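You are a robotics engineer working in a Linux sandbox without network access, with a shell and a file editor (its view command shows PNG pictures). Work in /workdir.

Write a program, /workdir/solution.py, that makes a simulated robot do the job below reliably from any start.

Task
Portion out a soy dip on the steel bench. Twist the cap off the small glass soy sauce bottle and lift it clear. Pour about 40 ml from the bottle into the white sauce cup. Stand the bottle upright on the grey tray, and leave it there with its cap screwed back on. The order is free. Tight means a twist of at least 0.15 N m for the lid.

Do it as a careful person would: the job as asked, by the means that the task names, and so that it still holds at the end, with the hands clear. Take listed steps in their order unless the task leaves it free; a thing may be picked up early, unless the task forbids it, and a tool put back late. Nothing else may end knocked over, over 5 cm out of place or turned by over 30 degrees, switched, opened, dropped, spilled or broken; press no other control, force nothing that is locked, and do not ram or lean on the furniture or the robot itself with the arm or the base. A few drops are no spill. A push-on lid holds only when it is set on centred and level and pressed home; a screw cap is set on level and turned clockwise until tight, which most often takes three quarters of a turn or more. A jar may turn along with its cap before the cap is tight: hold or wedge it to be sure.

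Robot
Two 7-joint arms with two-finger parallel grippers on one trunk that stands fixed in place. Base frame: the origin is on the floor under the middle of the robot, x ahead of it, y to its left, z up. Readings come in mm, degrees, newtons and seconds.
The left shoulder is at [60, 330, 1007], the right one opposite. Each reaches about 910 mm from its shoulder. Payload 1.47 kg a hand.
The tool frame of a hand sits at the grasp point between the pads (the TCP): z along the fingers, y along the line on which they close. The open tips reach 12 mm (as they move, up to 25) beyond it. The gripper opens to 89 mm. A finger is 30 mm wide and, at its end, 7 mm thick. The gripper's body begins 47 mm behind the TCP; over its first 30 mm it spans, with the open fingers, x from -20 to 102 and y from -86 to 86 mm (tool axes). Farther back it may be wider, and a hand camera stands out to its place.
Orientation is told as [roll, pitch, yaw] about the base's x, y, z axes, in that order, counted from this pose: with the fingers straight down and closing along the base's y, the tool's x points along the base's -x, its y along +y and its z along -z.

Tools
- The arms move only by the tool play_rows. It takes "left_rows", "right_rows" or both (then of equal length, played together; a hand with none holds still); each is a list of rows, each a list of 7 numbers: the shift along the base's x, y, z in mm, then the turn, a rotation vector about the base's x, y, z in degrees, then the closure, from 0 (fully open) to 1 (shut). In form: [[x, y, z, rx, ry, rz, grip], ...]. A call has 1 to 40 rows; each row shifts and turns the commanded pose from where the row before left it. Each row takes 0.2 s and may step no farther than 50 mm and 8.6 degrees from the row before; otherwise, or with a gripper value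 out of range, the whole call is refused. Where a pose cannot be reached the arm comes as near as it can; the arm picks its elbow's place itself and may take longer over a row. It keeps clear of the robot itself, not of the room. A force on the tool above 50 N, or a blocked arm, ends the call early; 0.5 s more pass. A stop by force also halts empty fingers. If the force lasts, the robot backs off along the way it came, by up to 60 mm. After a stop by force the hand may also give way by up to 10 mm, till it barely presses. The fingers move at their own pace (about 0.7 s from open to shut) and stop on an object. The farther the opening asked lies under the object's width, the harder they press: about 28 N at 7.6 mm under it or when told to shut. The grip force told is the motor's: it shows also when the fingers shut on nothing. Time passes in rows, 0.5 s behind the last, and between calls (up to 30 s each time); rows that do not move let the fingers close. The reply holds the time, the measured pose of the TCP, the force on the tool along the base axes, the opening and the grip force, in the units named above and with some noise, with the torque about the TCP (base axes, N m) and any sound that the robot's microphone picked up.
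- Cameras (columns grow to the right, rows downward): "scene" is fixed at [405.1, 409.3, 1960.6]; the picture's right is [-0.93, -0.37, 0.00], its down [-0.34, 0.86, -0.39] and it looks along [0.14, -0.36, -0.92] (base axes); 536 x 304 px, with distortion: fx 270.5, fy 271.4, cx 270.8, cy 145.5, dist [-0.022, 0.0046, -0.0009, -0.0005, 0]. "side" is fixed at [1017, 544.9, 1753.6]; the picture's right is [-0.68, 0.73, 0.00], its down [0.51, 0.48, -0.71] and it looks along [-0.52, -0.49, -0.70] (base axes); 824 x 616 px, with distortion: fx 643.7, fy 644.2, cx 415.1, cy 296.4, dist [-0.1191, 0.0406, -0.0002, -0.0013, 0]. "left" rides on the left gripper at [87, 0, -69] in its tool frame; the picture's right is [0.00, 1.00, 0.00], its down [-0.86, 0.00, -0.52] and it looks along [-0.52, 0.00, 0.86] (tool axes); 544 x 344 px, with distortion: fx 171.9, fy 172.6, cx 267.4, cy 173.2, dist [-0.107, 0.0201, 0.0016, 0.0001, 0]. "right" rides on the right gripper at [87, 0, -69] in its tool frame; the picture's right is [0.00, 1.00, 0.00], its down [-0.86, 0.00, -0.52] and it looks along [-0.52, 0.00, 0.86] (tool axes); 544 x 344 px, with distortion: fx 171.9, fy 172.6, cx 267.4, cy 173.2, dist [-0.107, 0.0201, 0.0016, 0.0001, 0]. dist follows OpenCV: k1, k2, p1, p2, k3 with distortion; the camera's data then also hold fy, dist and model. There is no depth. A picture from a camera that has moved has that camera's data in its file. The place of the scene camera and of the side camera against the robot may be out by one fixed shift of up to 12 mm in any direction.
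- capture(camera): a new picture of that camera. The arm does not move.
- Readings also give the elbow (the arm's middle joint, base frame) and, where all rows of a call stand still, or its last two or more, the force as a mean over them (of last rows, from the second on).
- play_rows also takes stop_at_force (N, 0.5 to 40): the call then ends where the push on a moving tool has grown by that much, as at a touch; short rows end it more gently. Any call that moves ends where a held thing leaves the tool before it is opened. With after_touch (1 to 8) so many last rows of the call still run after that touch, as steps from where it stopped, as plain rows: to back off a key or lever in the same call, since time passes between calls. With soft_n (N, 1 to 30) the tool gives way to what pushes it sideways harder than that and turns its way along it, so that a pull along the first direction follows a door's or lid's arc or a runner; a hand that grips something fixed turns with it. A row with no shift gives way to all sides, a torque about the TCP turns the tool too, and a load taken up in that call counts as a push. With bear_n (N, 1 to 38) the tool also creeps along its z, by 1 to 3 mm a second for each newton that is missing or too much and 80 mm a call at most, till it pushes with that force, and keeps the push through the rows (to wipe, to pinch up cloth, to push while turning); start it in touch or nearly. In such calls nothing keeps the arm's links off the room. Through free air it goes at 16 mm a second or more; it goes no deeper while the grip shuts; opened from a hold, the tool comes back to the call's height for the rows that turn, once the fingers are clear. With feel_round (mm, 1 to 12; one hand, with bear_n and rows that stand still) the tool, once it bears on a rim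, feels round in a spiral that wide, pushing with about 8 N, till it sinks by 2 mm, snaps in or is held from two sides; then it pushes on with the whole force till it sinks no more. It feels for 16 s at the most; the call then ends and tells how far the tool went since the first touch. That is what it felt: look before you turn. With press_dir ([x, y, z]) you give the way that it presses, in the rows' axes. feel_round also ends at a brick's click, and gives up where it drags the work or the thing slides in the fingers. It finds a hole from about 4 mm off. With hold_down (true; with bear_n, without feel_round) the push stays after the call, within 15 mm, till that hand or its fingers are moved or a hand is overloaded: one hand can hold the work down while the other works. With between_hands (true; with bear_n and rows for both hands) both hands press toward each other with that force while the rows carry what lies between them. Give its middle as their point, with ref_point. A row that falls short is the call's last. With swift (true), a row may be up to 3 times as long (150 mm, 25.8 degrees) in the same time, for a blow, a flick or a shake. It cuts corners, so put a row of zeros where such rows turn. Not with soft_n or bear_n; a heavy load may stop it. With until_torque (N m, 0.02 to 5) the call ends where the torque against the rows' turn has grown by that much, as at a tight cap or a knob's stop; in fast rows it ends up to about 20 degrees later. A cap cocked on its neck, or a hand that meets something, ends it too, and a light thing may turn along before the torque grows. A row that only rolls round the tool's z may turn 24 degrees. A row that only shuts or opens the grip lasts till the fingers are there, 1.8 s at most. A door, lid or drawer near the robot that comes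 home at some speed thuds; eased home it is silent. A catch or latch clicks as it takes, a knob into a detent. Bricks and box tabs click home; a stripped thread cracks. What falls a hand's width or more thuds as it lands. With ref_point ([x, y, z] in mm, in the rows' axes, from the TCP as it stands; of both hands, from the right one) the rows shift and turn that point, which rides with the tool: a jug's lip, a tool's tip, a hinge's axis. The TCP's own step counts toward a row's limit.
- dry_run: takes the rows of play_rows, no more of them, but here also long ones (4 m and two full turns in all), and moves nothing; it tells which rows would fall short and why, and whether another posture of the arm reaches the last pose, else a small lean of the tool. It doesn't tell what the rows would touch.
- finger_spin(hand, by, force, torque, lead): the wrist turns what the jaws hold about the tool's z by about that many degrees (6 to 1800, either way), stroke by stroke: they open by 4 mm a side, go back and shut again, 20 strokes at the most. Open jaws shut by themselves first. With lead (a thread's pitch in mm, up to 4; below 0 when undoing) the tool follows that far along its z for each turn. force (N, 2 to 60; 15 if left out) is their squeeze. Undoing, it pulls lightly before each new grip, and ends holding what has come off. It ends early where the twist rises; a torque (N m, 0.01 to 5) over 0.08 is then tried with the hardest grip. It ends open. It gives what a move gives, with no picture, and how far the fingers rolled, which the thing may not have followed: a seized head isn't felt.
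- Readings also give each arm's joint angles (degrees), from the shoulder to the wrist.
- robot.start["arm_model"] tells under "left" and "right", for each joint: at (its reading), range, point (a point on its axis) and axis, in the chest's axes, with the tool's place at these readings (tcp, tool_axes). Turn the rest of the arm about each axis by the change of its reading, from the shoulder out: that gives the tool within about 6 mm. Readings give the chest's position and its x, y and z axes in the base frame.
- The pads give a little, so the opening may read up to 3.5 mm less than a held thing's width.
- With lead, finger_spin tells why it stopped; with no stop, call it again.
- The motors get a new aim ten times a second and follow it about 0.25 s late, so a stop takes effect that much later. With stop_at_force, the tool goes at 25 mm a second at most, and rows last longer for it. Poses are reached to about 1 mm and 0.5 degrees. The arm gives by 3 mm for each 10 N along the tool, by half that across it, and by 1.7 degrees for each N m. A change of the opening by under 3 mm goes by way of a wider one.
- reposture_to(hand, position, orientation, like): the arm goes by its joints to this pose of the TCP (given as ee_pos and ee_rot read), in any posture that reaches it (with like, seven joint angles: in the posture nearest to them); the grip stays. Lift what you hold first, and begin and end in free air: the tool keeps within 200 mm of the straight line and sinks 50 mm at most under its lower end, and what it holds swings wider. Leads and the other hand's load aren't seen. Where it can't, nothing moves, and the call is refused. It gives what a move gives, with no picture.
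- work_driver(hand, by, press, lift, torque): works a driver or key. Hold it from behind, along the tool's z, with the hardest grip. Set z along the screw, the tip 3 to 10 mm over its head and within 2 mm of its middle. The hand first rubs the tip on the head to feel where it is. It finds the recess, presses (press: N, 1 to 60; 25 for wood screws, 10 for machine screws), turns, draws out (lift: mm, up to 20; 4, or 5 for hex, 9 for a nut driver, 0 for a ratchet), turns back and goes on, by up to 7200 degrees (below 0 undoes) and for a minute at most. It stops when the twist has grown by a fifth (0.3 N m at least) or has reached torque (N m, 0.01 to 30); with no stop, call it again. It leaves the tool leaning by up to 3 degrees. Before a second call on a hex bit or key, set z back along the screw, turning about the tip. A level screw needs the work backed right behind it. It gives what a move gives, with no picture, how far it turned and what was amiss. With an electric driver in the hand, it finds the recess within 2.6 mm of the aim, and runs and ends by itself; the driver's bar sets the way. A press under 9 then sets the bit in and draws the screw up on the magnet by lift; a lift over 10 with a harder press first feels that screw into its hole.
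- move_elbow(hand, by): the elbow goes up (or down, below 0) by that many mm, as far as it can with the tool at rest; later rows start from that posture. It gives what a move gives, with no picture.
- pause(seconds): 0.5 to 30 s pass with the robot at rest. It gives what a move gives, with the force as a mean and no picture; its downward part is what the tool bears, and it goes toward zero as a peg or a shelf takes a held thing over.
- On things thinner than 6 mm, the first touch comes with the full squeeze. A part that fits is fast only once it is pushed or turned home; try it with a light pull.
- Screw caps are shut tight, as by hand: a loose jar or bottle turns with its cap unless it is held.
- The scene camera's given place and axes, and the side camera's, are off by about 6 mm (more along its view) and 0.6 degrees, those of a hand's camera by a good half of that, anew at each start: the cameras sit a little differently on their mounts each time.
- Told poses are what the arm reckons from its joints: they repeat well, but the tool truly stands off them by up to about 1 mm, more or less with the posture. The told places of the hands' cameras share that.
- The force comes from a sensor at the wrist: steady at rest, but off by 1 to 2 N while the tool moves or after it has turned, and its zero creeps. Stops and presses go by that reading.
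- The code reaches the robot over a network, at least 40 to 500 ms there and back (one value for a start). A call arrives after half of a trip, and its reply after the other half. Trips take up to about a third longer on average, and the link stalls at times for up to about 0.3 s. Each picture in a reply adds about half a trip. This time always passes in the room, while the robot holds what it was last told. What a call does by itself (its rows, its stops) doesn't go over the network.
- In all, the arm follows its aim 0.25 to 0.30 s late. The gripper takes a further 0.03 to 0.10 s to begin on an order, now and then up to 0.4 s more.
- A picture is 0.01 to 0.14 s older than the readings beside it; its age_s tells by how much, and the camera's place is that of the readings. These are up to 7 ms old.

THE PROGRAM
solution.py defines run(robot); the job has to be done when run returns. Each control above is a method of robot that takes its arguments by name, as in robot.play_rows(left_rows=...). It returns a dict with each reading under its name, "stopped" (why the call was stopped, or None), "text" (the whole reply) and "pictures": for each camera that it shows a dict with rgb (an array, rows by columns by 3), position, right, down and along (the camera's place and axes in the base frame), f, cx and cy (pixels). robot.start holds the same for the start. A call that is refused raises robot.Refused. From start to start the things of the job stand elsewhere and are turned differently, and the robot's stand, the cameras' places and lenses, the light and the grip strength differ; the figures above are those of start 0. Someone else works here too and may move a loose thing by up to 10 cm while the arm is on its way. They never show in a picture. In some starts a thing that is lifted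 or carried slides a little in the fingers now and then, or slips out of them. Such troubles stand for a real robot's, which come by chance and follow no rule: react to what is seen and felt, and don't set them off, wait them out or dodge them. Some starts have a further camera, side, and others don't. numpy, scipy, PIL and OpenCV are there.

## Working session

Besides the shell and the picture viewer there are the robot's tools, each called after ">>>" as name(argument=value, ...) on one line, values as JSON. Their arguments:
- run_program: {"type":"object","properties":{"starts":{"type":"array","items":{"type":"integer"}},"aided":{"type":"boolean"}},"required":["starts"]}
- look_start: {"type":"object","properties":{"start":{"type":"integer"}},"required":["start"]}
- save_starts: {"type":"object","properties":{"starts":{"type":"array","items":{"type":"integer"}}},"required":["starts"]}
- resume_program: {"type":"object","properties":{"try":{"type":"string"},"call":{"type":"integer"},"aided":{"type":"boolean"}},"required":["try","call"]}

Start 0 reads:
time_s: 0.0
left_ee_pos: [349.3, 176.5, 1234.2]
left_ee_rot: [0.0, 0.0, 0.0]
left_ft_force: [0.0, 0.0, 0.0]
left_wrist_torque: [0.0, 0.0, 0.0]
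left_width: 88.9
left_finger_force: 0.1
left_joint angles: [59.8, -21.9, -21.3, 91.4, -8.2, 108.9, -142.7]
left_elbow: [43.9, 394.9, 1296.9]
right_ee_pos: [301.0, -108.8, 1275.4]
right_ee_rot: [0.0, 0.0, -0.1]
right_ft_force: [0.0, 0.0, 0.0]
right_wrist_torque: [0.0, 0.0, 0.0]
right_width: 88.9
right_finger_force: 0.1
right_joint angles: [37.8, -14.8, 3.4, 79.0, 1.0, 115.7, -138.5]
right_elbow: [39.0, -342.0, 1304.3]
chest position: [-0.1, -0.0, 1006.9]
chest axes: [[1.0, 0.0, 0.0], [0.0, 1.0, 0.0], [0.0, 0.0, 1.0]]
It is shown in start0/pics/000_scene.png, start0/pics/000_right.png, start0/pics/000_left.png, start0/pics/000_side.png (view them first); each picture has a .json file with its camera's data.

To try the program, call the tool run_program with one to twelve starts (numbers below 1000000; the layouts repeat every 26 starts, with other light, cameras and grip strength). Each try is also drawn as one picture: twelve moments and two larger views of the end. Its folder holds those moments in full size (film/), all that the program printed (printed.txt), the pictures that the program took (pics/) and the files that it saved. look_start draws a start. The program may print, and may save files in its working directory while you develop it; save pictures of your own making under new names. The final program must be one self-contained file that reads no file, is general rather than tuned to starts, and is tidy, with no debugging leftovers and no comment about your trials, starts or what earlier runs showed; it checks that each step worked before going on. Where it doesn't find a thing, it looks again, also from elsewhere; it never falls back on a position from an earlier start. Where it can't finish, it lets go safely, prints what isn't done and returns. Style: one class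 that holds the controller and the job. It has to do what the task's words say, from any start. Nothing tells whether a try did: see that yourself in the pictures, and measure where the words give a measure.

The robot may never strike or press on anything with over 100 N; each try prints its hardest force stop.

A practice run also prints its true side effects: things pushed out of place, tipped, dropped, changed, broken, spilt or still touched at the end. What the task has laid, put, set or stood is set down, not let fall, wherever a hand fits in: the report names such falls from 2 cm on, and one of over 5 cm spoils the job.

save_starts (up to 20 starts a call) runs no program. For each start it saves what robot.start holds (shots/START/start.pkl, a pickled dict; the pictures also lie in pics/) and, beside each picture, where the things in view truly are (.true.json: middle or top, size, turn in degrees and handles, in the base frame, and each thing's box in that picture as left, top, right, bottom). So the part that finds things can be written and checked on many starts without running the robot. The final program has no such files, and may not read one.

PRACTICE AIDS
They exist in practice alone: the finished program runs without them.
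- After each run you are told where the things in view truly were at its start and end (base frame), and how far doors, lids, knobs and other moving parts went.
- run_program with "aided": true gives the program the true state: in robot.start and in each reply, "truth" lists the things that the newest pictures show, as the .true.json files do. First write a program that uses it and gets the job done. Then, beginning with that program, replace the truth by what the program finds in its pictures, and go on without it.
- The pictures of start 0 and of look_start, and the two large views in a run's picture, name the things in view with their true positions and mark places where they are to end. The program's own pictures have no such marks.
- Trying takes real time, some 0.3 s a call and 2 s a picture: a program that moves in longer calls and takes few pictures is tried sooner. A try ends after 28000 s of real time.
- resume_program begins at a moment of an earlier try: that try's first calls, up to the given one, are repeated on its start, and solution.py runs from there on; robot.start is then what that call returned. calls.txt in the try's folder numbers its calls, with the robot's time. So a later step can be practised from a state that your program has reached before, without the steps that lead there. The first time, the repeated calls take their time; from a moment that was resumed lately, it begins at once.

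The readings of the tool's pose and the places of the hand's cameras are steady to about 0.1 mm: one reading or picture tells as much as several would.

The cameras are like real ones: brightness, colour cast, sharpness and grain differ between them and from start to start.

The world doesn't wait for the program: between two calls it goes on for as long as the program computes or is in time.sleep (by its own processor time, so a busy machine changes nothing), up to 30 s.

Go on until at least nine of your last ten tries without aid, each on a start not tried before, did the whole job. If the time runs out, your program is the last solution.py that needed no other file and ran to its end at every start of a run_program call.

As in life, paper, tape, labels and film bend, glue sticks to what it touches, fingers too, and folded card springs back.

```bash
cd /workdir; ls -laR . | head -50; for f in start0/pics/*.json; do echo $f; cat $f; echo; done; nproc; free -g; python3 -V
```

```text
.:
total 16
drwxr-xr-x  4 agent agent 4096 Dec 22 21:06 .
drwxr-xr-x 22 root  root  4096 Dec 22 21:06 ..
drwxr-xr-x  2 agent agent 4096 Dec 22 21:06 pics
drwxr-xr-x  3 agent agent 4096 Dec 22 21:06 start0

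./pics:
total 8
drwxr-xr-x 2 agent agent 4096 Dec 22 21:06 .
drwxr-xr-x 4 agent agent 4096 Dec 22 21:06 ..

./start0:
total 12
drwxr-xr-x 3 agent agent 4096 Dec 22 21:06 .
drwxr-xr-x 4 agent agent 4096 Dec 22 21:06 ..
drwxr-xr-x 2 agent agent 4096 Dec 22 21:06 pics

./start0/pics:
total 1392
drwxr-xr-x 2 agent agent   4096 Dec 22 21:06 .
drwxr-xr-x 3 agent agent   4096 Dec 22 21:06 ..
-rw-r--r-- 1 agent agent    272 Jan  1  1970 000_left.json
-rw-r--r-- 1 agent agent 226277 Jan  1  1970 000_left.png
-rw-r--r-- 1 agent agent    269 Jan  1  1970 000_right.json
-rw-r--r-- 1 agent agent 266242 Jan  1  1970 000_right.png
-rw-r--r-- 1 agent agent    274 Jan  1  1970 000_scene.json
-rw-r--r-- 1 agent agent 240064 Jan  1  1970 000_scene.png
-rw-r--r-- 1 agent agent    276 Jan  1  1970 000_side.json
-rw-r--r-- 1 agent agent 657900 Jan  1  1970 000_side.png
start0/pics/000_left.json
{"position": [261.9, 176.9, 1301.8], "right": [-0.0007, 1.0, -0.0011], "down": [0.8564, 0.0012, 0.5164], "along": [0.5164, -0.0004, -0.8564], "f": 171.9, "cx": 267.4, "cy": 173.2, "fy": 172.6, "dist": [-0.107, 0.0201, 0.0016, 0.0001, 0], "model": "radial", "age_s": 0.056}
start0/pics/000_right.json
{"position": [214.8, -108.2, 1343.7], "right": [0.0, 1.0, -0.0005], "down": [0.8564, 0.0003, 0.5165], "along": [0.5165, -0.0004, -0.8564], "f": 171.9, "cx": 267.4, "cy": 173.2, "fy": 172.6, "dist": [-0.107, 0.0201, 0.0016, 0.0001, 0], "model": "radial", "age_s": 0.039}
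start0/pics/000_scene.json
{"position": [405.1, 409.3, 1960.6], "right": [-0.9302, -0.3669, 0.0], "down": [-0.338, 0.8569, -0.3891], "along": [0.1428, -0.362, -0.9212], "f": 270.5, "cx": 270.8, "cy": 145.5, "fy": 271.4, "dist": [-0.022, 0.0046, -0.0009, -0.0005, 0], "model": "radial", "age_s": 0.036}
start0/pics/000_side.json
{"position": [1017.0, 544.9, 1753.6], "right": [-0.6823, 0.7311, 0.0], "down": [0.5129, 0.4786, -0.7127], "along": [-0.521, -0.4862, -0.7015], "f": 643.7, "cx": 415.1, "cy": 296.4, "fy": 644.2, "dist": [-0.1191, 0.0406, -0.0002, -0.0013, 0], "model": "radial", "age_s": 0.043}
2
               total        used        free      shared  buff/cache   available
Mem:               3           0           3           0           0           3
Swap:              0           0           0
Python 3.13.15
```

View /workdir/start0/pics/000_scene.png

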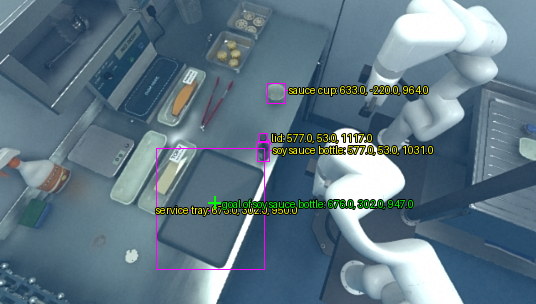

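View /workdir/start0/pics/000_side.png

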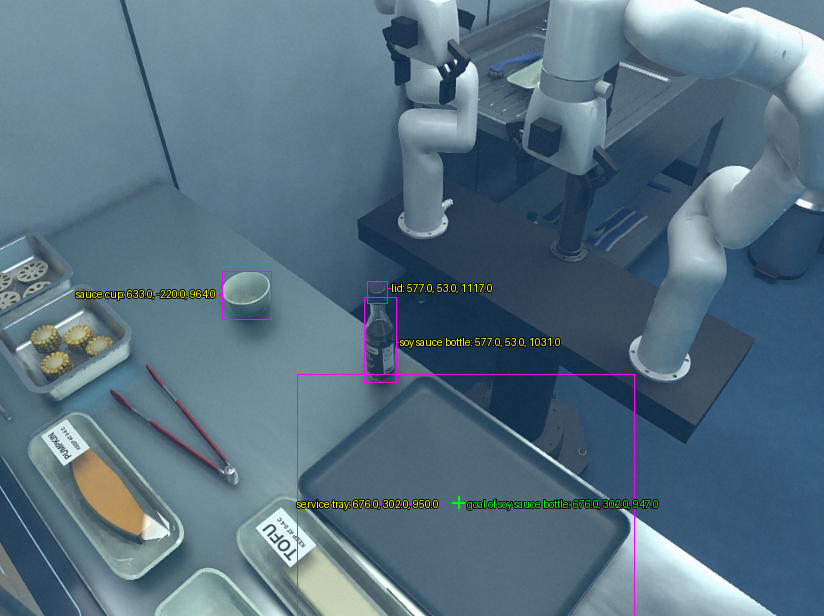

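View /workdir/start0/pics/000_left.png

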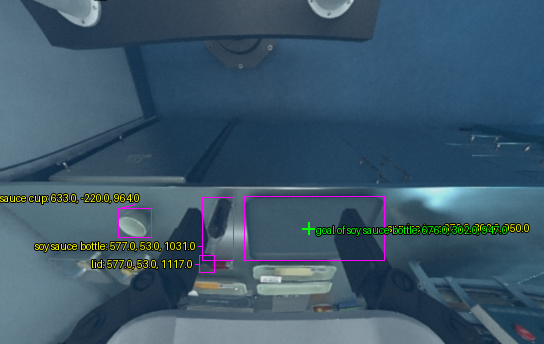

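View /workdir/start0/pics/000_right.png

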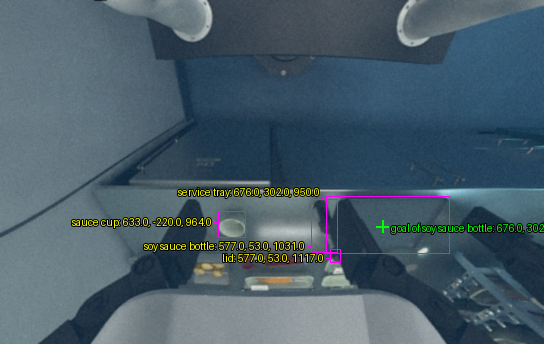

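>>> save_starts(starts=[0,1,2,3,4,5,6,7,8,9,10,11,12,13,14,15,16,17,18,19])

```text
shots/0: start.pkl, pics/000_scene.true.json, pics/000_right.true.json, pics/000_left.true.json, pics/000_side.true.json
shots/1: start.pkl, pics/000_scene.true.json, pics/000_right.true.json, pics/000_left.true.json, pics/000_side.true.json
shots/2: start.pkl, pics/000_scene.true.json, pics/000_right.true.json, pics/000_left.true.json, pics/000_side.true.json
shots/3: start.pkl, pics/000_scene.true.json, pics/000_right.true.json, pics/000_left.true.json, pics/000_side.true.json
shots/4: start.pkl, pics/000_scene.true.json, pics/000_right.true.json, pics/000_left.true.json, pics/000_side.true.json
shots/5: start.pkl, pics/000_scene.true.json, pics/000_right.true.json, pics/000_left.true.json, pics/000_side.true.json
shots/6: start.pkl, pics/000_scene.true.json, pics/000_right.true.json, pics/000_left.true.json, pics/000_side.true.json
shots/7: start.pkl, pics/000_scene.true.json, pics/000_right.true.json, pics/000_left.true.json, pics/000_side.true.json
shots/8: start.pkl, pics/000_scene.true.json, pics/000_right.true.json, pics/000_left.true.json, pics/000_side.true.json
shots/9: start.pkl, pics/000_scene.true.json, pics/000_right.true.json, pics/000_left.true.json, pics/000_side.true.json
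shots/10: start.pkl, pics/000_scene.true.json, pics/000_right.true.json, pics/000_left.true.json, pics/000_side.true.json
shots/11: start.pkl, pics/000_scene.true.json, pics/000_right.true.json, pics/000_left.true.json, pics/000_side.true.json
shots/12: start.pkl, pics/000_scene.true.json, pics/000_right.true.json, pics/000_left.true.json, pics/000_side.true.json
shots/13: start.pkl, pics/000_scene.true.json, pics/000_right.true.json, pics/000_left.true.json, pics/000_side.true.json
shots/14: start.pkl, pics/000_scene.true.json, pics/000_right.true.json, pics/000_left.true.json, pics/000_side.true.json
shots/15: start.pkl, pics/000_scene.true.json, pics/000_right.true.json, pics/000_left.true.json, pics/000_side.true.json
shots/16: start.pkl, pics/000_scene.true.json, pics/000_right.true.json, pics/000_left.true.json, pics/000_side.true.json
shots/17: start.pkl, pics/000_scene.true.json, pics/000_right.true.json, pics/000_left.true.json, pics/000_side.true.json
shots/18: start.pkl, pics/000_scene.true.json, pics/000_right.true.json, pics/000_left.true.json, pics/000_side.true.json
shots/19: start.pkl, pics/000_scene.true.json, pics/000_right.true.json, pics/000_left.true.json, pics/000_side.true.json
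```

```bash
cd /workdir; ls -R shots | head -40; cat shots/0/pics/*.true.json; pip list 2>/dev/null
```

```text
shots:
0
1
10
11
12
13
14
15
16
17
18
19
2
3
4
5
6
7
8
9

shots/0:
pics
start.pkl

shots/0/pics:
000_left.json
000_left.png
000_left.true.json
000_right.json
000_right.png
000_right.true.json
000_scene.json
000_scene.png
000_scene.true.json
000_side.json
000_side.png
000_side.true.json

{"time_s": 0.0, "things": [{"name": "soy sauce bottle", "centre": [577.0, 53.0, 1031.0], "size": [46.0, 46.0, 183.0], "yaw": 80.0, "tilt": 0, "foot_top_z": [940.0, 1123.0], "box": [202, 197, 233, 260]}, {"name": "sauce cup", "centre": [633.0, -220.0, 964.0], "size": [82.0, 80.0, 48.0], "yaw": -4.0, "tilt": 0, "foot_top_z": [940.0, 988.0], "box": [118, 208, 151, 237]}, {"name": "service tray", "centre": [676.0, 302.0, 950.0], "size": [380.0, 270.0, 20.0], "yaw": -90.0, "tilt": 0, "foot_top_z": [940.0, 960.0], "box": [244, 196, 384, 260]}, {"name": "lid", "centre": [577.0, 53.0, 1117.0], "size": [28.0, 28.0, 18.0], "yaw": 80.0, "tilt": 0, "foot_top_z": [1108.0, 1126.0], "box": [199, 255, 214, 272]}]}{"time_s": 0.0, "things": [{"name": "soy sauce bottle", "centre": [577.0, 53.0, 1031.0], "size": [46.0, 46.0, 183.0], "yaw": 80.0, "tilt": 0, "foot_top_z": [940.0, 1123.0], "box": [311, 199, 337, 252]}, {"name": "sauce cup", "centre": [633.0, -220.0, 964.0], "size": [82.0, 80.0, 48.0], "yaw": -4.0, "tilt": 0, "foot_top_z": [940.0, 988.0], "box": [218, 211, 245, 237]}, {"name": "service tray", "centre": [676.0, 302.0, 950.0], "size": [380.0, 270.0, 20.0], "yaw": -90.0, "tilt": 0, "foot_top_z": [940.0, 960.0], "box": [326, 196, 449, 253]}, {"name": "lid", "centre": [577.0, 53.0, 1117.0], "size": [28.0, 28.0, 18.0], "yaw": 80.0, "tilt": 0, "foot_top_z": [1108.0, 1126.0], "box": [330, 249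, 340, 262]}]}{"time_s": 0.0, "things": [{"name": "soy sauce bottle", "centre": [577.0, 53.0, 1031.0], "size": [46.0, 46.0, 183.0], "yaw": 80.0, "tilt": 0, "foot_top_z": [940.0, 1123.0], "box": [257, 141, 269, 161]}, {"name": "sauce cup", "centre": [633.0, -220.0, 964.0], "size": [82.0, 80.0, 48.0], "yaw": -4.0, "tilt": 0, "foot_top_z": [940.0, 988.0], "box": [267, 83, 285, 103]}, {"name": "service tray", "centre": [676.0, 302.0, 950.0], "size": [380.0, 270.0, 20.0], "yaw": -90.0, "tilt": 0, "foot_top_z": [940.0, 960.0], "box": [156, 148, 264, 269]}, {"name": "lid", "centre": [577.0, 53.0, 1117.0], "size": [28.0, 28.0, 18.0], "yaw": 80.0, "tilt": 0, "foot_top_z": [1108.0, 1126.0], "box": [259, 133, 267, 142]}]}{"time_s": 0.0, "things": [{"name": "soy sauce bottle", "centre": [577.0, 53.0, 1031.0], "size": [46.0, 46.0, 183.0], "yaw": 80.0, "tilt": 0, "foot_top_z": [940.0, 1123.0], "box": [364, 297, 396, 382]}, {"name": "sauce cup", "centre": [633.0, -220.0, 964.0], "size": [82.0, 80.0, 48.0], "yaw": -4.0, "tilt": 0, "foot_top_z": [940.0, 988.0], "box": [222, 271, 271, 319]}, {"name": "service tray", "centre": [676.0, 302.0, 950.0], "size": [380.0, 270.0, 20.0], "yaw": -90.0, "tilt": 0, "foot_top_z": [940.0, 960.0], "box": [297, 374, 634, 631]}, {"name": "lid", "centre": [577.0, 53.0, 1117.0], "size": [28.0, 28.0, 18.0], "yaw": 80.0, "tilt": 0, "foot_top_z": [1108.0, 1126.0], "box": [367, 281, 387, 303]}]}
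```

>>> save_starts(starts=[20,21,22,23,24,25,26,27,28,29,30,31,32,33,34,35,36,37,38,39])

```text
shots/20: start.pkl, pics/000_scene.true.json, pics/000_right.true.json, pics/000_left.true.json, pics/000_side.true.json
shots/21: start.pkl, pics/000_scene.true.json, pics/000_right.true.json, pics/000_left.true.json, pics/000_side.true.json
shots/22: start.pkl, pics/000_scene.true.json, pics/000_right.true.json, pics/000_left.true.json, pics/000_side.true.json
shots/23: start.pkl, pics/000_scene.true.json, pics/000_right.true.json, pics/000_left.true.json, pics/000_side.true.json
shots/24: start.pkl, pics/000_scene.true.json, pics/000_right.true.json, pics/000_left.true.json, pics/000_side.true.json
shots/25: start.pkl, pics/000_scene.true.json, pics/000_right.true.json, pics/000_left.true.json, pics/000_side.true.json
shots/26: start.pkl, pics/000_scene.true.json, pics/000_right.true.json, pics/000_left.true.json, pics/000_side.true.json
shots/27: start.pkl, pics/000_scene.true.json, pics/000_right.true.json, pics/000_left.true.json, pics/000_side.true.json
shots/28: start.pkl, pics/000_scene.true.json, pics/000_right.true.json, pics/000_left.true.json, pics/000_side.true.json
shots/29: start.pkl, pics/000_scene.true.json, pics/000_right.true.json, pics/000_left.true.json, pics/000_side.true.json
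shots/30: start.pkl, pics/000_scene.true.json, pics/000_right.true.json, pics/000_left.true.json, pics/000_side.true.json
shots/31: start.pkl, pics/000_scene.true.json, pics/000_right.true.json, pics/000_left.true.json, pics/000_side.true.json
shots/32: start.pkl, pics/000_scene.true.json, pics/000_right.true.json, pics/000_left.true.json, pics/000_side.true.json
shots/33: start.pkl, pics/000_scene.true.json, pics/000_right.true.json, pics/000_left.true.json, pics/000_side.true.json
shots/34: start.pkl, pics/000_scene.true.json, pics/000_right.true.json, pics/000_left.true.json, pics/000_side.true.json
shots/35: start.pkl, pics/000_scene.true.json, pics/000_right.true.json, pics/000_left.true.json, pics/000_side.true.json
shots/36: start.pkl, pics/000_scene.true.json, pics/000_right.true.json, pics/000_left.true.json, pics/000_side.true.json
shots/37: start.pkl, pics/000_scene.true.json, pics/000_right.true.json, pics/000_left.true.json, pics/000_side.true.json
shots/38: start.pkl, pics/000_scene.true.json, pics/000_right.true.json, pics/000_left.true.json, pics/000_side.true.json
shots/39: start.pkl, pics/000_scene.true.json, pics/000_right.true.json, pics/000_left.true.json, pics/000_side.true.json
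```

```bash
cd /workdir; cat > /tmp/a.py <<'E'
import pickle,json,glob,numpy as np
s=pickle.load(open('shots/0/start.pkl','rb'))
for k,v in s.items():
    if k=='pictures':
        for c,p in v.items(): print(c,{a:(b if a!='rgb' else b.shape) for a,b in p.items()})
    else: print(k,v)
for i in range(40):
    s=pickle.load(open(f'shots/{i}/start.pkl','rb'))
    th={}
    for f in glob.glob(f'shots/{i}/pics/*.true.json'):
        for t in json.load(open(f))['things']: th[t['name']]=t
    print(i,[ (c,p['rgb'].shape[:2],p['f']) for c,p in s['pictures'].items()], s['chest position'] if 'chest position' in s else '', s['left_ee_pos'],s['right_ee_pos'])
    for n,t in sorted(th.items()): print('    ',n,t['centre'],t['size'],t['yaw'],t['foot_top_z'])
E
python3 /tmp/a.py; python3 -c "
import pkgutil;print([m.name for m in pkgutil.iter_modules() if 'site-packages' in str(m.module_finder)])"
```

```text
stopped None
text time_s: 0.0
left_ee_pos: [349.3, 176.5, 1234.2]
left_ee_rot: [0.0, 0.0, 0.0]
left_ft_force: [0.0, 0.0, 0.0]
left_wrist_torque: [0.0, 0.0, 0.0]
left_width: 88.9
left_finger_force: 0.1
left_joint angles: [59.8, -21.9, -21.3, 91.4, -8.2, 108.9, -142.7]
left_elbow: [43.9, 394.9, 1296.9]
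right_ee_pos: [301.0, -108.8, 1275.4]
right_ee_rot: [0.0, 0.0, -0.1]
right_ft_force: [0.0, 0.0, 0.0]
right_wrist_torque: [0.0, 0.0, 0.0]
right_width: 88.9
right_finger_force: 0.1
right_joint angles: [37.8, -14.8, 3.4, 79.0, 1.0, 115.7, -138.5]
right_elbow: [39.0, -342.0, 1304.3]
chest position: [-0.1, -0.0, 1006.9]
chest axes: [[1.0, 0.0, 0.0], [0.0, 1.0, 0.0], [0.0, 0.0, 1.0]]
time_s 0.0
left_ee_pos [349.3, 176.5, 1234.2]
left_ee_rot [0.0, 0.0, 0.0]
left_ft_force [0.0, 0.0, 0.0]
left_wrist_torque [0.0, 0.0, 0.0]
left_width 88.9
left_finger_force 0.1
left_joint angles [59.8, -21.9, -21.3, 91.4, -8.2, 108.9, -142.7]
left_elbow [43.9, 394.9, 1296.9]
right_ee_pos [301.0, -108.8, 1275.4]
right_ee_rot [0.0, 0.0, -0.1]
right_ft_force [0.0, 0.0, 0.0]
right_wrist_torque [0.0, 0.0, 0.0]
right_width 88.9
right_finger_force 0.1
right_joint angles [37.8, -14.8, 3.4, 79.0, 1.0, 115.7, -138.5]
right_elbow [39.0, -342.0, 1304.3]
chest position [-0.1, -0.0, 1006.9]
chest axes [[1.0, 0.0, 0.0], [0.0, 1.0, 0.0], [0.0, 0.0, 1.0]]
scene {'position': array([ 405.1,  409.3, 1960.6]), 'right': array([-0.9302, -0.3669,  0.    ]), 'down': array([-0.338 ,  0.8569, -0.3891]), 'along': array([ 0.1428, -0.362 , -0.9212]), 'f': 270.5, 'cx': 270.8, 'cy': 145.5, 'fy': 271.4, 'dist': array([-0.022 ,  0.0046, -0.0009, -0.0005,  0.    ]), 'model': 'radial', 'age_s': 0.036, 'rgb': (304, 536, 3)}
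right {'position': array([ 214.8, -108.2, 1343.7]), 'right': array([ 0.e+00,  1.e+00, -5.e-04]), 'down': array([8.564e-01, 3.000e-04, 5.165e-01]), 'along': array([ 5.165e-01, -4.000e-04, -8.564e-01]), 'f': 171.9, 'cx': 267.4, 'cy': 173.2, 'fy': 172.6, 'dist': array([-1.07e-01,  2.01e-02,  1.60e-03,  1.00e-04,  0.00e+00]), 'model': 'radial', 'age_s': 0.039, 'rgb': (344, 544, 3)}
left {'position': array([ 261.9,  176.9, 1301.8]), 'right': array([-7.0e-04,  1.0e+00, -1.1e-03]), 'down': array([0.8564, 0.0012, 0.5164]), 'along': array([ 5.164e-01, -4.000e-04, -8.564e-01]), 'f': 171.9, 'cx': 267.4, 'cy': 173.2, 'fy': 172.6, 'dist': array([-1.07e-01,  2.01e-02,  1.60e-03,  1.00e-04,  0.00e+00]), 'model': 'radial', 'age_s': 0.056, 'rgb': (344, 544, 3)}
side {'position': array([1017. ,  544.9, 1753.6]), 'right': array([-0.6823,  0.7311,  0.    ]), 'down': array([ 0.5129,  0.4786, -0.7127]), 'along': array([-0.521 , -0.4862, -0.7015]), 'f': 643.7, 'cx': 415.1, 'cy': 296.4, 'fy': 644.2, 'dist': array([-0.1191,  0.0406, -0.0002, -0.0013,  0.    ]), 'model': 'radial', 'age_s': 0.043, 'rgb': (616, 824, 3)}
arm_model {'left': {'at': [59.83, -21.92, -21.27, 91.43, -8.23, 108.94, -142.73], 'range': [[-175.0, 175.0], [-116.0, 118.0], [-175.0, 175.0], [-3.0, 181.0], [-175.0, 175.0], [-95.0, 178.0], [-175.0, 175.0]], 'point': [[60.0, 330.0, 0.0], [60.0, 330.0, 0.0], [5.0, 424.6, 271.8], [44.3, 394.9, 290.1], [289.0, 222.6, 473.8], [289.0, 222.6, 473.8], [349.4, 176.6, 376.8]], 'axis': [[0.0, 0.0, -1.0], [0.8645, 0.5026, 0.0], [0.1877, -0.3228, -0.9277], [0.6365, 0.7593, -0.1355], [-0.7526, 0.5729, -0.3247], [0.6057, 0.7957, -0.0001], [-0.0001, 0.0002, 1.0]], 'slides': [False, False, False, False, False, False, False], 'tcp': [349.5, 176.5, 227.0], 'tool_axes': [[-1.0, 0.0002, -0.0001], [0.0002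, 1.0, -0.0002], [0.0001, -0.0002, -1.0]]}, 'right': {'at': [37.8, -14.78, 3.37, 79.04, 0.99, 115.71, -138.46], 'range': [[-175.0, 175.0], [-116.0, 118.0], [-175.0, 175.0], [-3.0, 181.0], [-175.0, 175.0], [-95.0, 178.0], [-175.0, 175.0]], 'point': [[60.0, -330.0, 0.0], [60.0, -330.0, 0.0], [0.9, -375.8, 283.3], [39.1, -342.3, 296.7], [244.3, -159.3, 515.1], [244.3, -159.3, 515.1], [301.2, -108.9, 418.1]], 'axis': [[0.0, 0.0, 1.0], [-0.6128, 0.7902, 0.0], [-0.2016, -0.1563, 0.9669], [-0.6567, 0.754, -0.015], [0.6751, 0.5966, 0.4339], [-0.6624, 0.7491, 0.0005], [-0.0003, 0.0005, -1.0]], 'slides': [False, False, False, False, False, False, False], 'tcp': [301.1, -108.8, 268.3], 'tool_axes': [[-1.0, 0.0009, 0.0003], [0.0009, 1.0, 0.0005], [-0.0003, 0.0005, -1.0]]}}
0 [('scene', (304, 536), 270.5), ('right', (344, 544), 171.9), ('left', (344, 544), 171.9), ('side', (616, 824), 643.7)] [-0.1, -0.0, 1006.9] [349.3, 176.5, 1234.2] [301.0, -108.8, 1275.4]
     lid [577.0, 53.0, 1117.0] [28.0, 28.0, 18.0] 80.0 [1108.0, 1126.0]
     sauce cup [633.0, -220.0, 964.0] [82.0, 80.0, 48.0] -4.0 [940.0, 988.0]
     service tray [676.0, 302.0, 950.0] [380.0, 270.0, 20.0] -90.0 [940.0, 960.0]
     soy sauce bottle [577.0, 53.0, 1031.0] [46.0, 46.0, 183.0] 80.0 [940.0, 1123.0]
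1 [('scene', (304, 536), 263.0), ('right', (344, 544), 171.9), ('left', (344, 544), 171.9), ('side', (616, 824), 757.6)] [0.1, -0.2, 1007.2] [349.1, 177.7, 1234.2] [309.9, -82.5, 1295.1]
     lid [558.0, -10.0, 1117.0] [28.0, 28.0, 18.0] -144.0 [1108.0, 1126.0]
     sauce cup [637.0, -120.0, 964.0] [82.0, 80.0, 48.0] 153.0 [940.0, 988.0]
     service tray [575.0, 475.0, 950.0] [380.0, 270.0, 20.0] -92.0 [940.0, 960.0]
     soy sauce bottle [558.0, -10.0, 1031.0] [46.0, 46.0, 183.0] -144.0 [940.0, 1123.0]
2 [('scene', (304, 536), 258.4), ('right', (344, 544), 171.9), ('left', (344, 544), 171.9), ('side', (616, 824), 757.6)] [-0.3, -0.0, 1007.0] [347.2, 181.2, 1257.1] [362.3, -148.5, 1233.6]
     sauce cup [667.0, -235.0, 964.0] [82.0, 80.0, 48.0] -104.0 [940.0, 988.0]
     service tray [673.0, 431.0, 950.0] [380.0, 270.0, 20.0] 90.0 [940.0, 960.0]
     soy sauce bottle [795.0, -56.0, 1031.0] [46.0, 46.0, 183.0] 20.0 [940.0, 1123.0]
3 [('scene', (304, 536), 410.1), ('right', (344, 544), 171.9), ('left', (344, 544), 171.9), ('side', (616, 824), 757.6)] [0.1, 0.0, 1006.9] [294.6, 125.9, 1297.8] [370.1, -125.6, 1233.1]
     lid [736.0, 25.0, 1117.0] [28.0, 28.0, 18.0] 137.0 [1108.0, 1126.0]
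     sauce cup [767.0, -148.0, 964.0] [82.0, 80.0, 48.0] -8.0 [940.0, 988.0]
     service tray [676.0, 302.0, 950.0] [380.0, 270.0, 20.0] -90.0 [940.0, 960.0]
     soy sauce bottle [736.0, 25.0, 1031.0] [46.0, 46.0, 183.0] 137.0 [940.0, 1123.0]
4 [('scene', (304, 536), 298.8), ('right', (344, 544), 171.9), ('left', (344, 544), 171.9), ('side', (616, 824), 646.4)] [-0.1, 0.1, 1007.0] [338.2, 197.1, 1262.0] [365.1, -141.5, 1234.1]
     lid [652.0, 14.0, 1117.0] [28.0, 28.0, 18.0] -158.0 [1108.0, 1126.0]
     sauce cup [700.0, -140.0, 964.0] [82.0, 80.0, 48.0] 83.0 [940.0, 988.0]
     service tray [676.0, 252.0, 950.0] [380.0, 270.0, 20.0] -90.0 [940.0, 960.0]
     soy sauce bottle [652.0, 14.0, 1031.0] [46.0, 46.0, 183.0] -158.0 [940.0, 1123.0]
5 [('scene', (304, 536), 409.7), ('right', (344, 544), 171.9), ('left', (344, 544), 171.9), ('side', (616, 824), 707.5)] [-0.1, 0.1, 1007.0] [320.2, 223.9, 1273.4] [313.0, -68.9, 1234.0]
     sauce cup [686.0, -153.0, 964.0] [82.0, 80.0, 48.0] -171.0 [940.0, 988.0]
     service tray [676.0, 352.0, 950.0] [380.0, 270.0, 20.0] -90.0 [940.0, 960.0]
     soy sauce bottle [807.0, 118.0, 1031.0] [46.0, 46.0, 183.0] -70.0 [940.0, 1123.0]
6 [('scene', (304, 536), 320.9), ('right', (344, 544), 171.9), ('left', (344, 544), 171.9), ('side', (616, 824), 724.1)] [0.0, -0.1, 1006.9] [378.5, 101.2, 1234.2] [341.2, -192.5, 1261.5]
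     lid [612.0, -172.0, 1117.0] [28.0, 28.0, 18.0] 39.0 [1108.0, 1126.0]
     sauce cup [698.0, -288.0, 964.0] [82.0, 80.0, 48.0] 82.0 [940.0, 988.0]
     service tray [676.0, 302.0, 950.0] [380.0, 270.0, 20.0] -90.0 [940.0, 960.0]
     soy sauce bottle [612.0, -172.0, 1031.0] [46.0, 46.0, 183.0] 39.0 [940.0, 1123.0]
7 [('scene', (304, 536), 317.1), ('right', (344, 544), 171.9), ('left', (344, 544), 171.9), ('side', (616, 824), 630.9)] [-0.2, 0.0, 1007.0] [360.2, 154.1, 1234.2] [285.0, -147.1, 1290.4]
     sauce cup [575.0, -252.0, 964.0] [82.0, 80.0, 48.0] -172.0 [940.0, 988.0]
     service tray [676.0, 252.0, 950.0] [380.0, 270.0, 20.0] -90.0 [940.0, 960.0]
     soy sauce bottle [786.0, -91.0, 1031.0] [46.0, 46.0, 183.0] 122.0 [940.0, 1123.0]
8 [('scene', (304, 536), 309.3), ('right', (344, 544), 171.9), ('left', (344, 544), 171.9), ('side', (616, 824), 687.3)] [0.0, -0.1, 1007.0] [356.9, 161.2, 1258.6] [285.1, -145.6, 1282.8]
     lid [727.0, -14.0, 1117.0] [28.0, 28.0, 18.0] 63.0 [1108.0, 1126.0]
     sauce cup [647.0, -168.0, 964.0] [82.0, 80.0, 48.0] 180.0 [940.0, 988.0]
     service tray [638.0, 305.0, 950.0] [380.0, 270.0, 20.0] -88.0 [940.0, 960.0]
     soy sauce bottle [727.0, -14.0, 1031.0] [46.0, 46.0, 183.0] 63.0 [940.0, 1123.0]
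9 [('scene', (304, 536), 304.1), ('right', (344, 544), 171.9), ('left', (344, 544), 171.9), ('side', (616, 824), 657.4)] [-0.1, 0.0, 1007.2] [307.5, 89.8, 1294.2] [290.5, -136.0, 1317.3]
     sauce cup [672.0, -296.0, 964.0] [82.0, 80.0, 48.0] -121.0 [940.0, 988.0]
     service tray [653.0, 246.0, 950.0] [380.0, 270.0, 20.0] 94.0 [940.0, 960.0]
     soy sauce bottle [797.0, -4.0, 1031.0] [46.0, 46.0, 183.0] -11.0 [940.0, 1123.0]
10 [('scene', (304, 536), 410.1), ('right', (344, 544), 171.9), ('left', (344, 544), 171.9), ('side', (616, 824), 553.6)] [-0.0, -0.0, 1007.0] [285.7, 145.2, 1278.8] [293.7, -128.1, 1292.9]
     lid [571.0, 27.0, 1117.0] [28.0, 28.0, 18.0] -20.0 [1108.0, 1126.0]
     sauce cup [647.0, -313.0, 964.0] [82.0, 80.0, 48.0] 82.0 [940.0, 988.0]
     service tray [676.0, 302.0, 950.0] [380.0, 270.0, 20.0] -90.0 [940.0, 960.0]
     soy sauce bottle [571.0, 27.0, 1031.0] [46.0, 46.0, 183.0] -20.0 [940.0, 1123.0]
11 [('scene', (304, 536), 399.7), ('right', (344, 544), 171.9), ('left', (344, 544), 171.9), ('side', (616, 824), 540.9)] [-0.0, -0.1, 1006.9] [293.9, 128.1, 1306.5] [330.3, -210.7, 1259.4]
     sauce cup [641.0, -192.0, 964.0] [82.0, 80.0, 48.0] -7.0 [940.0, 988.0]
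     service tray [676.0, 252.0, 950.0] [380.0, 270.0, 20.0] -90.0 [940.0, 960.0]
     soy sauce bottle [770.0, -114.0, 1031.0] [46.0, 46.0, 183.0] -101.0 [940.0, 1123.0]
12 [('scene', (304, 536), 282.9), ('right', (344, 544), 171.9), ('left', (344, 544), 171.9), ('side', (616, 824), 749.4)] [0.1, 0.2, 1007.2] [304.2, 98.4, 1255.5] [270.2, -172.1, 1299.0]
     lid [677.0, -83.0, 1117.0] [28.0, 28.0, 18.0] -163.0 [1108.0, 1126.0]
     sauce cup [658.0, -344.0, 964.0] [82.0, 80.0, 48.0] 145.0 [940.0, 988.0]
     service tray [662.0, 293.0, 950.0] [380.0, 270.0, 20.0] 90.0 [940.0, 960.0]
     soy sauce bottle [677.0, -83.0, 1031.0] [46.0, 46.0, 183.0] -163.0 [940.0, 1123.0]
13 [('scene', (304, 536), 398.3), ('right', (344, 544), 171.9), ('left', (344, 544), 171.9), ('side', (616, 824), 571.2)] [0.2, 0.2, 1007.2] [345.4, 185.6, 1234.0] [301.1, -111.5, 1295.2]
     lid [565.0, 25.0, 1117.0] [28.0, 28.0, 18.0] -45.0 [1108.0, 1126.0]
     sauce cup [576.0, -244.0, 964.0] [82.0, 80.0, 48.0] 153.0 [940.0, 988.0]
     service tray [676.0, 302.0, 950.0] [380.0, 270.0, 20.0] -90.0 [940.0, 960.0]
     soy sauce bottle [565.0, 25.0, 1031.0] [46.0, 46.0, 183.0] -45.0 [940.0, 1123.0]
14 [('scene', (304, 536), 278.5), ('right', (344, 544), 171.9), ('left', (344, 544), 171.9), ('side', (616, 824), 659.1)] [0.1, 0.1, 1006.8] [295.6, 122.9, 1265.7] [294.1, -127.2, 1275.9]
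     sauce cup [609.0, -117.0, 964.0] [82.0, 80.0, 48.0] 171.0 [940.0, 988.0]
     service tray [676.0, 302.0, 950.0] [380.0, 270.0, 20.0] -90.0 [940.0, 960.0]
     soy sauce bottle [775.0, -42.0, 1031.0] [46.0, 46.0, 183.0] -27.0 [940.0, 1123.0]
15 [('scene', (304, 536), 334.2), ('right', (344, 544), 171.9), ('left', (344, 544), 171.9), ('side', (616, 824), 619.8)] [-0.1, -0.0, 1007.0] [375.9, 110.4, 1233.9] [354.6, -166.5, 1264.1]
     lid [579.0, -127.0, 1117.0] [28.0, 28.0, 18.0] 16.0 [1108.0, 1126.0]
     sauce cup [679.0, -205.0, 964.0] [82.0, 80.0, 48.0] -105.0 [940.0, 988.0]
     service tray [641.0, 307.0, 950.0] [380.0, 270.0, 20.0] 92.0 [940.0, 960.0]
     soy sauce bottle [579.0, -127.0, 1031.0] [46.0, 46.0, 183.0] 16.0 [940.0, 1123.0]
16 [('scene', (304, 536), 365.6), ('right', (344, 544), 171.9), ('left', (344, 544), 171.9), ('side', (616, 824), 657.4)] [0.0, -0.2, 1007.0] [372.2, 123.0, 1233.8] [287.9, -141.6, 1289.7]
     lid [747.0, -45.0, 1117.0] [28.0, 28.0, 18.0] 65.0 [1108.0, 1126.0]
     sauce cup [605.0, -439.0, 964.0] [82.0, 80.0, 48.0] -74.0 [940.0, 988.0]
     service tray [676.0, 252.0, 950.0] [380.0, 270.0, 20.0] -90.0 [940.0, 960.0]
     soy sauce bottle [747.0, -45.0, 1031.0] [46.0, 46.0, 183.0] 65.0 [940.0, 1123.0]
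17 [('scene', (304, 536), 365.6), ('right', (344, 544), 171.9), ('left', (344, 544), 171.9), ('side', (616, 824), 757.6)] [-0.0, 0.0, 1007.2] [302.4, 105.3, 1267.1] [304.5, -98.8, 1286.8]
     lid [577.0, -74.0, 1117.0] [28.0, 28.0, 18.0] 151.0 [1108.0, 1126.0]
     sauce cup [719.0, -124.0, 964.0] [82.0, 80.0, 48.0] -120.0 [940.0, 988.0]
     service tray [646.0, 330.0, 950.0] [380.0, 270.0, 20.0] 81.0 [940.0, 960.0]
     soy sauce bottle [577.0, -74.0, 1031.0] [46.0, 46.0, 183.0] 151.0 [940.0, 1123.0]
18 [('scene', (304, 536), 410.1), ('right', (344, 544), 171.9), ('left', (344, 544), 171.9), ('side', (616, 824), 521.8)] [0.0, -0.1, 1007.0] [312.1, 71.9, 1233.9] [325.3, -218.3, 1287.1]
     sauce cup [570.0, -40.0, 964.0] [82.0, 80.0, 48.0] -116.0 [940.0, 988.0]
     service tray [671.0, 281.0, 950.0] [380.0, 270.0, 20.0] -90.0 [940.0, 960.0]
     soy sauce bottle [744.0, -222.0, 1031.0] [46.0, 46.0, 183.0] -123.0 [940.0, 1123.0]
19 [('scene', (304, 536), 319.5), ('right', (344, 544), 171.9), ('left', (344, 544), 171.9), ('side', (616, 824), 567.6)] [0.1, -0.1, 1007.0] [292.0, 131.0, 1290.7] [354.5, -165.9, 1234.2]
     lid [604.0, -15.0, 1117.0] [28.0, 28.0, 18.0] -28.0 [1108.0, 1126.0]
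     sauce cup [637.0, -207.0, 964.0] [82.0, 80.0, 48.0] -23.0 [940.0, 988.0]
     service tray [676.0, 302.0, 950.0] [380.0, 270.0, 20.0] -90.0 [940.0, 960.0]
     soy sauce bottle [604.0, -15.0, 1031.0] [46.0, 46.0, 183.0] -28.0 [940.0, 1123.0]
20 [('scene', (304, 536), 307.2), ('right', (344, 544), 171.9), ('left', (344, 544), 171.9), ('side', (616, 824), 598.1)] [-0.1, -0.1, 1006.8] [314.1, 63.8, 1234.2] [318.1, -229.2, 1277.5]
     lid [546.0, -194.0, 1117.0] [28.0, 28.0, 18.0] 57.0 [1108.0, 1126.0]
     sauce cup [775.0, -95.0, 964.0] [82.0, 80.0, 48.0] 173.0 [940.0, 988.0]
     service tray [658.0, 297.0, 950.0] [380.0, 270.0, 20.0] -87.0 [940.0, 960.0]
     soy sauce bottle [546.0, -194.0, 1031.0] [46.0, 46.0, 183.0] 57.0 [940.0, 1123.0]
21 [('scene', (304, 536), 310.2), ('right', (344, 544), 171.9), ('left', (344, 544), 171.9), ('side', (616, 824), 562.0)] [-0.1, -0.0, 1007.1] [301.0, 109.2, 1299.2] [328.3, -212.5, 1274.1]
     lid [572.0, -25.0, 1117.0] [28.0, 28.0, 18.0] 154.0 [1108.0, 1126.0]
     sauce cup [649.0, -454.0, 964.0] [82.0, 80.0, 48.0] 162.0 [940.0, 988.0]
     service tray [644.0, 271.0, 950.0] [380.0, 270.0, 20.0] 90.0 [940.0, 960.0]
     soy sauce bottle [572.0, -25.0, 1031.0] [46.0, 46.0, 183.0] 154.0 [940.0, 1123.0]
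22 [('scene', (304, 536), 259.4), ('right', (344, 544), 171.9), ('left', (344, 544), 171.9), ('side', (616, 824), 757.6)] [0.1, 0.1, 1006.9] [298.1, 117.7, 1299.8] [376.1, -110.7, 1233.7]
     lid [571.0, 33.0, 1117.0] [28.0, 28.0, 18.0] -167.0 [1108.0, 1126.0]
     sauce cup [694.0, -289.0, 964.0] [82.0, 80.0, 48.0] -103.0 [940.0, 988.0]
     service tray [676.0, 352.0, 950.0] [380.0, 270.0, 20.0] -90.0 [940.0, 960.0]
     soy sauce bottle [571.0, 33.0, 1031.0] [46.0, 46.0, 183.0] -167.0 [940.0, 1123.0]
23 [('scene', (304, 536), 302.4), ('right', (344, 544), 171.9), ('left', (344, 544), 171.9), ('side', (616, 824), 757.6)] [0.1, -0.0, 1007.2] [311.4, 75.2, 1233.8] [344.8, -184.9, 1234.0]
     sauce cup [589.0, -124.0, 964.0] [82.0, 80.0, 48.0] -64.0 [940.0, 988.0]
     service tray [676.0, 302.0, 950.0] [380.0, 270.0, 20.0] -90.0 [940.0, 960.0]
     soy sauce bottle [803.0, -203.0, 1031.0] [46.0, 46.0, 183.0] -24.0 [940.0, 1123.0]
24 [('scene', (304, 536), 282.3), ('right', (344, 544), 171.9), ('left', (344, 544), 171.9), ('side', (616, 824), 757.6)] [-0.1, -0.1, 1007.1] [270.2, 171.9, 1313.8] [390.1, -558.0, 1233.7]
     sauce cup [570.0, 34.0, 964.0] [82.0, 80.0, 48.0] 71.0 [940.0, 988.0]
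     service tray [676.0, 302.0, 950.0] [380.0, 270.0, 20.0] -90.0 [940.0, 960.0]
     soy sauce bottle [722.0, 56.0, 1031.0] [46.0, 46.0, 183.0] -66.0 [940.0, 1123.0]
25 [('scene', (304, 536), 266.1), ('right', (344, 544), 171.9), ('left', (344, 544), 171.9), ('side', (616, 824), 710.7)] [0.1, -0.0, 1006.9] [354.2, 167.0, 1233.2] [363.3, -146.1, 1234.0]
     lid [653.0, -130.0, 1117.0] [28.0, 28.0, 18.0] 51.0 [1108.0, 1126.0]
     sauce cup [749.0, -124.0, 964.0] [82.0, 80.0, 48.0] 177.0 [940.0, 988.0]
     service tray [650.0, 403.0, 950.0] [380.0, 270.0, 20.0] 86.0 [940.0, 960.0]
     soy sauce bottle [653.0, -130.0, 1031.0] [46.0, 46.0, 183.0] 51.0 [940.0, 1123.0]
26 [('scene', (304, 536), 301.8), ('right', (344, 544), 171.9), ('left', (344, 544), 171.9), ('side', (616, 824), 577.1)] [-0.0, 0.2, 1007.0] [292.1, 132.1, 1311.3] [310.7, -77.8, 1293.2]
     lid [577.0, 53.0, 1117.0] [28.0, 28.0, 18.0] 80.0 [1108.0, 1126.0]
     sauce cup [633.0, -220.0, 964.0] [82.0, 80.0, 48.0] -4.0 [940.0, 988.0]
     service tray [676.0, 302.0, 950.0] [380.0, 270.0, 20.0] -90.0 [940.0, 960.0]
     soy sauce bottle [577.0, 53.0, 1031.0] [46.0, 46.0, 183.0] 80.0 [940.0, 1123.0]
27 [('scene', (304, 536), 255.3), ('right', (344, 544), 171.9), ('left', (344, 544), 171.9), ('side', (616, 824), 757.6)] [0.2, 0.1, 1006.9] [289.6, 137.5, 1299.6] [302.8, -103.7, 1257.9]
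     lid [558.0, -10.0, 1117.0] [28.0, 28.0, 18.0] -144.0 [1108.0, 1126.0]
     sauce cup [637.0, -120.0, 964.0] [82.0, 80.0, 48.0] 153.0 [940.0, 988.0]
     service tray [575.0, 475.0, 950.0] [380.0, 270.0, 20.0] -92.0 [940.0, 960.0]
     soy sauce bottle [558.0, -10.0, 1031.0] [46.0, 46.0, 183.0] -144.0 [940.0, 1123.0]
28 [('scene', (304, 536), 272.5), ('right', (344, 544), 171.9), ('left', (344, 544), 171.9), ('side', (616, 824), 757.6)] [0.1, -0.1, 1007.0] [371.2, 125.7, 1234.2] [349.0, -177.0, 1259.7]
     sauce cup [667.0, -235.0, 964.0] [82.0, 80.0, 48.0] -104.0 [940.0, 988.0]
     service tray [673.0, 431.0, 950.0] [380.0, 270.0, 20.0] 90.0 [940.0, 960.0]
     soy sauce bottle [795.0, -56.0, 1031.0] [46.0, 46.0, 183.0] 20.0 [940.0, 1123.0]
29 [('scene', (304, 536), 410.1), ('right', (344, 544), 171.9), ('left', (344, 544), 171.9), ('side', (616, 824), 757.6)] [0.1, -0.0, 1007.1] [298.8, 115.6, 1284.5] [361.4, -151.7, 1234.4]
     lid [736.0, 25.0, 1117.0] [28.0, 28.0, 18.0] 137.0 [1108.0, 1126.0]
     sauce cup [767.0, -148.0, 964.0] [82.0, 80.0, 48.0] -8.0 [940.0, 988.0]
     service tray [676.0, 302.0, 950.0] [380.0, 270.0, 20.0] -90.0 [940.0, 960.0]
     soy sauce bottle [736.0, 25.0, 1031.0] [46.0, 46.0, 183.0] 137.0 [940.0, 1123.0]
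30 [('scene', (304, 536), 296.2), ('right', (344, 544), 171.9), ('left', (344, 544), 171.9), ('side', (616, 824), 757.6)] [0.1, -0.1, 1007.0] [336.5, 200.7, 1234.2] [308.6, -87.3, 1290.8]
     lid [652.0, 14.0, 1117.0] [28.0, 28.0, 18.0] -158.0 [1108.0, 1126.0]
     sauce cup [700.0, -140.0, 964.0] [82.0, 80.0, 48.0] 83.0 [940.0, 988.0]
     service tray [676.0, 252.0, 950.0] [380.0, 270.0, 20.0] -90.0 [940.0, 960.0]
     soy sauce bottle [652.0, 14.0, 1031.0] [46.0, 46.0, 183.0] -158.0 [940.0, 1123.0]
31 [('scene', (304, 536), 285.3), ('right', (344, 544), 171.9), ('left', (344, 544), 171.9), ('side', (616, 824), 704.7)] [-0.1, 0.1, 1007.1] [344.4, 186.7, 1234.1] [306.5, -93.6, 1295.1]
     sauce cup [686.0, -153.0, 964.0] [82.0, 80.0, 48.0] -171.0 [940.0, 988.0]
     service tray [676.0, 352.0, 950.0] [380.0, 270.0, 20.0] -90.0 [940.0, 960.0]
     soy sauce bottle [807.0, 118.0, 1031.0] [46.0, 46.0, 183.0] -70.0 [940.0, 1123.0]
32 [('scene', (304, 536), 307.3), ('right', (344, 544), 171.9), ('left', (344, 544), 171.9), ('side', (616, 824), 757.6)] [0.0, 0.1, 1007.0] [379.9, 95.2, 1234.3] [282.3, -150.9, 1280.8]
     lid [612.0, -172.0, 1117.0] [28.0, 28.0, 18.0] 39.0 [1108.0, 1126.0]
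     sauce cup [698.0, -288.0, 964.0] [82.0, 80.0, 48.0] 82.0 [940.0, 988.0]
     service tray [676.0, 302.0, 950.0] [380.0, 270.0, 20.0] -90.0 [940.0, 960.0]
     soy sauce bottle [612.0, -172.0, 1031.0] [46.0, 46.0, 183.0] 39.0 [940.0, 1123.0]
33 [('scene', (304, 536), 268.4), ('right', (344, 544), 171.9), ('left', (344, 544), 171.9), ('side', (616, 824), 723.0)] [-0.1, -0.0, 1007.1] [361.4, 150.9, 1234.1] [283.1, -151.0, 1297.6]
     sauce cup [575.0, -252.0, 964.0] [82.0, 80.0, 48.0] -172.0 [940.0, 988.0]
     service tray [676.0, 252.0, 950.0] [380.0, 270.0, 20.0] -90.0 [940.0, 960.0]
     soy sauce bottle [786.0, -91.0, 1031.0] [46.0, 46.0, 183.0] 122.0 [940.0, 1123.0]
34 [('scene', (304, 536), 274.2), ('right', (344, 544), 171.9), ('left', (344, 544), 171.9), ('side', (616, 824), 757.6)] [0.1, -0.0, 1006.8] [355.0, 165.6, 1234.2] [374.6, -114.1, 1234.0]
     lid [727.0, -14.0, 1117.0] [28.0, 28.0, 18.0] 63.0 [1108.0, 1126.0]
     sauce cup [647.0, -168.0, 964.0] [82.0, 80.0, 48.0] 180.0 [940.0, 988.0]
     service tray [638.0, 305.0, 950.0] [380.0, 270.0, 20.0] -88.0 [940.0, 960.0]
     soy sauce bottle [727.0, -14.0, 1031.0] [46.0, 46.0, 183.0] 63.0 [940.0, 1123.0]
35 [('scene', (304, 536), 394.2), ('right', (344, 544), 171.9), ('left', (344, 544), 171.9), ('side', (616, 824), 660.4)] [-0.2, -0.0, 1006.9] [360.3, 153.2, 1234.2] [362.5, -147.7, 1233.6]
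     sauce cup [672.0, -296.0, 964.0] [82.0, 80.0, 48.0] -121.0 [940.0, 988.0]
     service tray [653.0, 246.0, 950.0] [380.0, 270.0, 20.0] 94.0 [940.0, 960.0]
     soy sauce bottle [797.0, -4.0, 1031.0] [46.0, 46.0, 183.0] -11.0 [940.0, 1123.0]
36 [('scene', (304, 536), 405.4), ('right', (344, 544), 171.9), ('left', (344, 544), 171.9), ('side', (616, 824), 659.8)] [-0.0, -0.1, 1007.0] [347.8, 179.3, 1233.5] [287.2, -142.4, 1297.4]
     lid [571.0, 27.0, 1117.0] [28.0, 28.0, 18.0] -20.0 [1108.0, 1126.0]
     sauce cup [647.0, -313.0, 964.0] [82.0, 80.0, 48.0] 82.0 [940.0, 988.0]
     service tray [676.0, 302.0, 950.0] [380.0, 270.0, 20.0] -90.0 [940.0, 960.0]
     soy sauce bottle [571.0, 27.0, 1031.0] [46.0, 46.0, 183.0] -20.0 [940.0, 1123.0]
37 [('scene', (304, 536), 367.6), ('right', (344, 544), 171.9), ('left', (344, 544), 171.9), ('side', (616, 824), 561.7)] [0.1, -0.1, 1007.0] [379.5, 99.9, 1233.9] [340.3, -192.7, 1268.7]
     sauce cup [641.0, -192.0, 964.0] [82.0, 80.0, 48.0] -7.0 [940.0, 988.0]
     service tray [676.0, 252.0, 950.0] [380.0, 270.0, 20.0] -90.0 [940.0, 960.0]
     soy sauce bottle [770.0, -114.0, 1031.0] [46.0, 46.0, 183.0] -101.0 [940.0, 1123.0]
38 [('scene', (304, 536), 255.2), ('right', (344, 544), 171.9), ('left', (344, 544), 171.9), ('side', (616, 824), 757.6)] [-0.1, -0.0, 1007.0] [372.9, 119.9, 1234.4] [281.7, -152.1, 1302.1]
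     lid [677.0, -83.0, 1117.0] [28.0, 28.0, 18.0] -163.0 [1108.0, 1126.0]
     sauce cup [658.0, -344.0, 964.0] [82.0, 80.0, 48.0] 145.0 [940.0, 988.0]
     service tray [662.0, 293.0, 950.0] [380.0, 270.0, 20.0] 90.0 [940.0, 960.0]
     soy sauce bottle [677.0, -83.0, 1031.0] [46.0, 46.0, 183.0] -163.0 [940.0, 1123.0]
39 [('scene', (304, 536), 304.3), ('right', (344, 544), 171.9), ('left', (344, 544), 171.9), ('side', (616, 824), 757.6)] [0.1, 0.0, 1007.0] [299.8, 112.5, 1283.6] [363.1, -146.5, 1234.7]
     lid [565.0, 25.0, 1117.0] [28.0, 28.0, 18.0] -45.0 [1108.0, 1126.0]
     sauce cup [576.0, -244.0, 964.0] [82.0, 80.0, 48.0] 153.0 [940.0, 988.0]
     service tray [676.0, 302.0, 950.0] [380.0, 270.0, 20.0] -90.0 [940.0, 960.0]
     soy sauce bottle [565.0, 25.0, 1031.0] [46.0, 46.0, 183.0] -45.0 [940.0, 1123.0]
['OpenGL', 'PIL', 'absl', 'etils', 'fsspec', 'glfw', 'importlib_resources', 'mujoco', 'numpy', 'scipy', 'typing_extensions', 'zipp']
```

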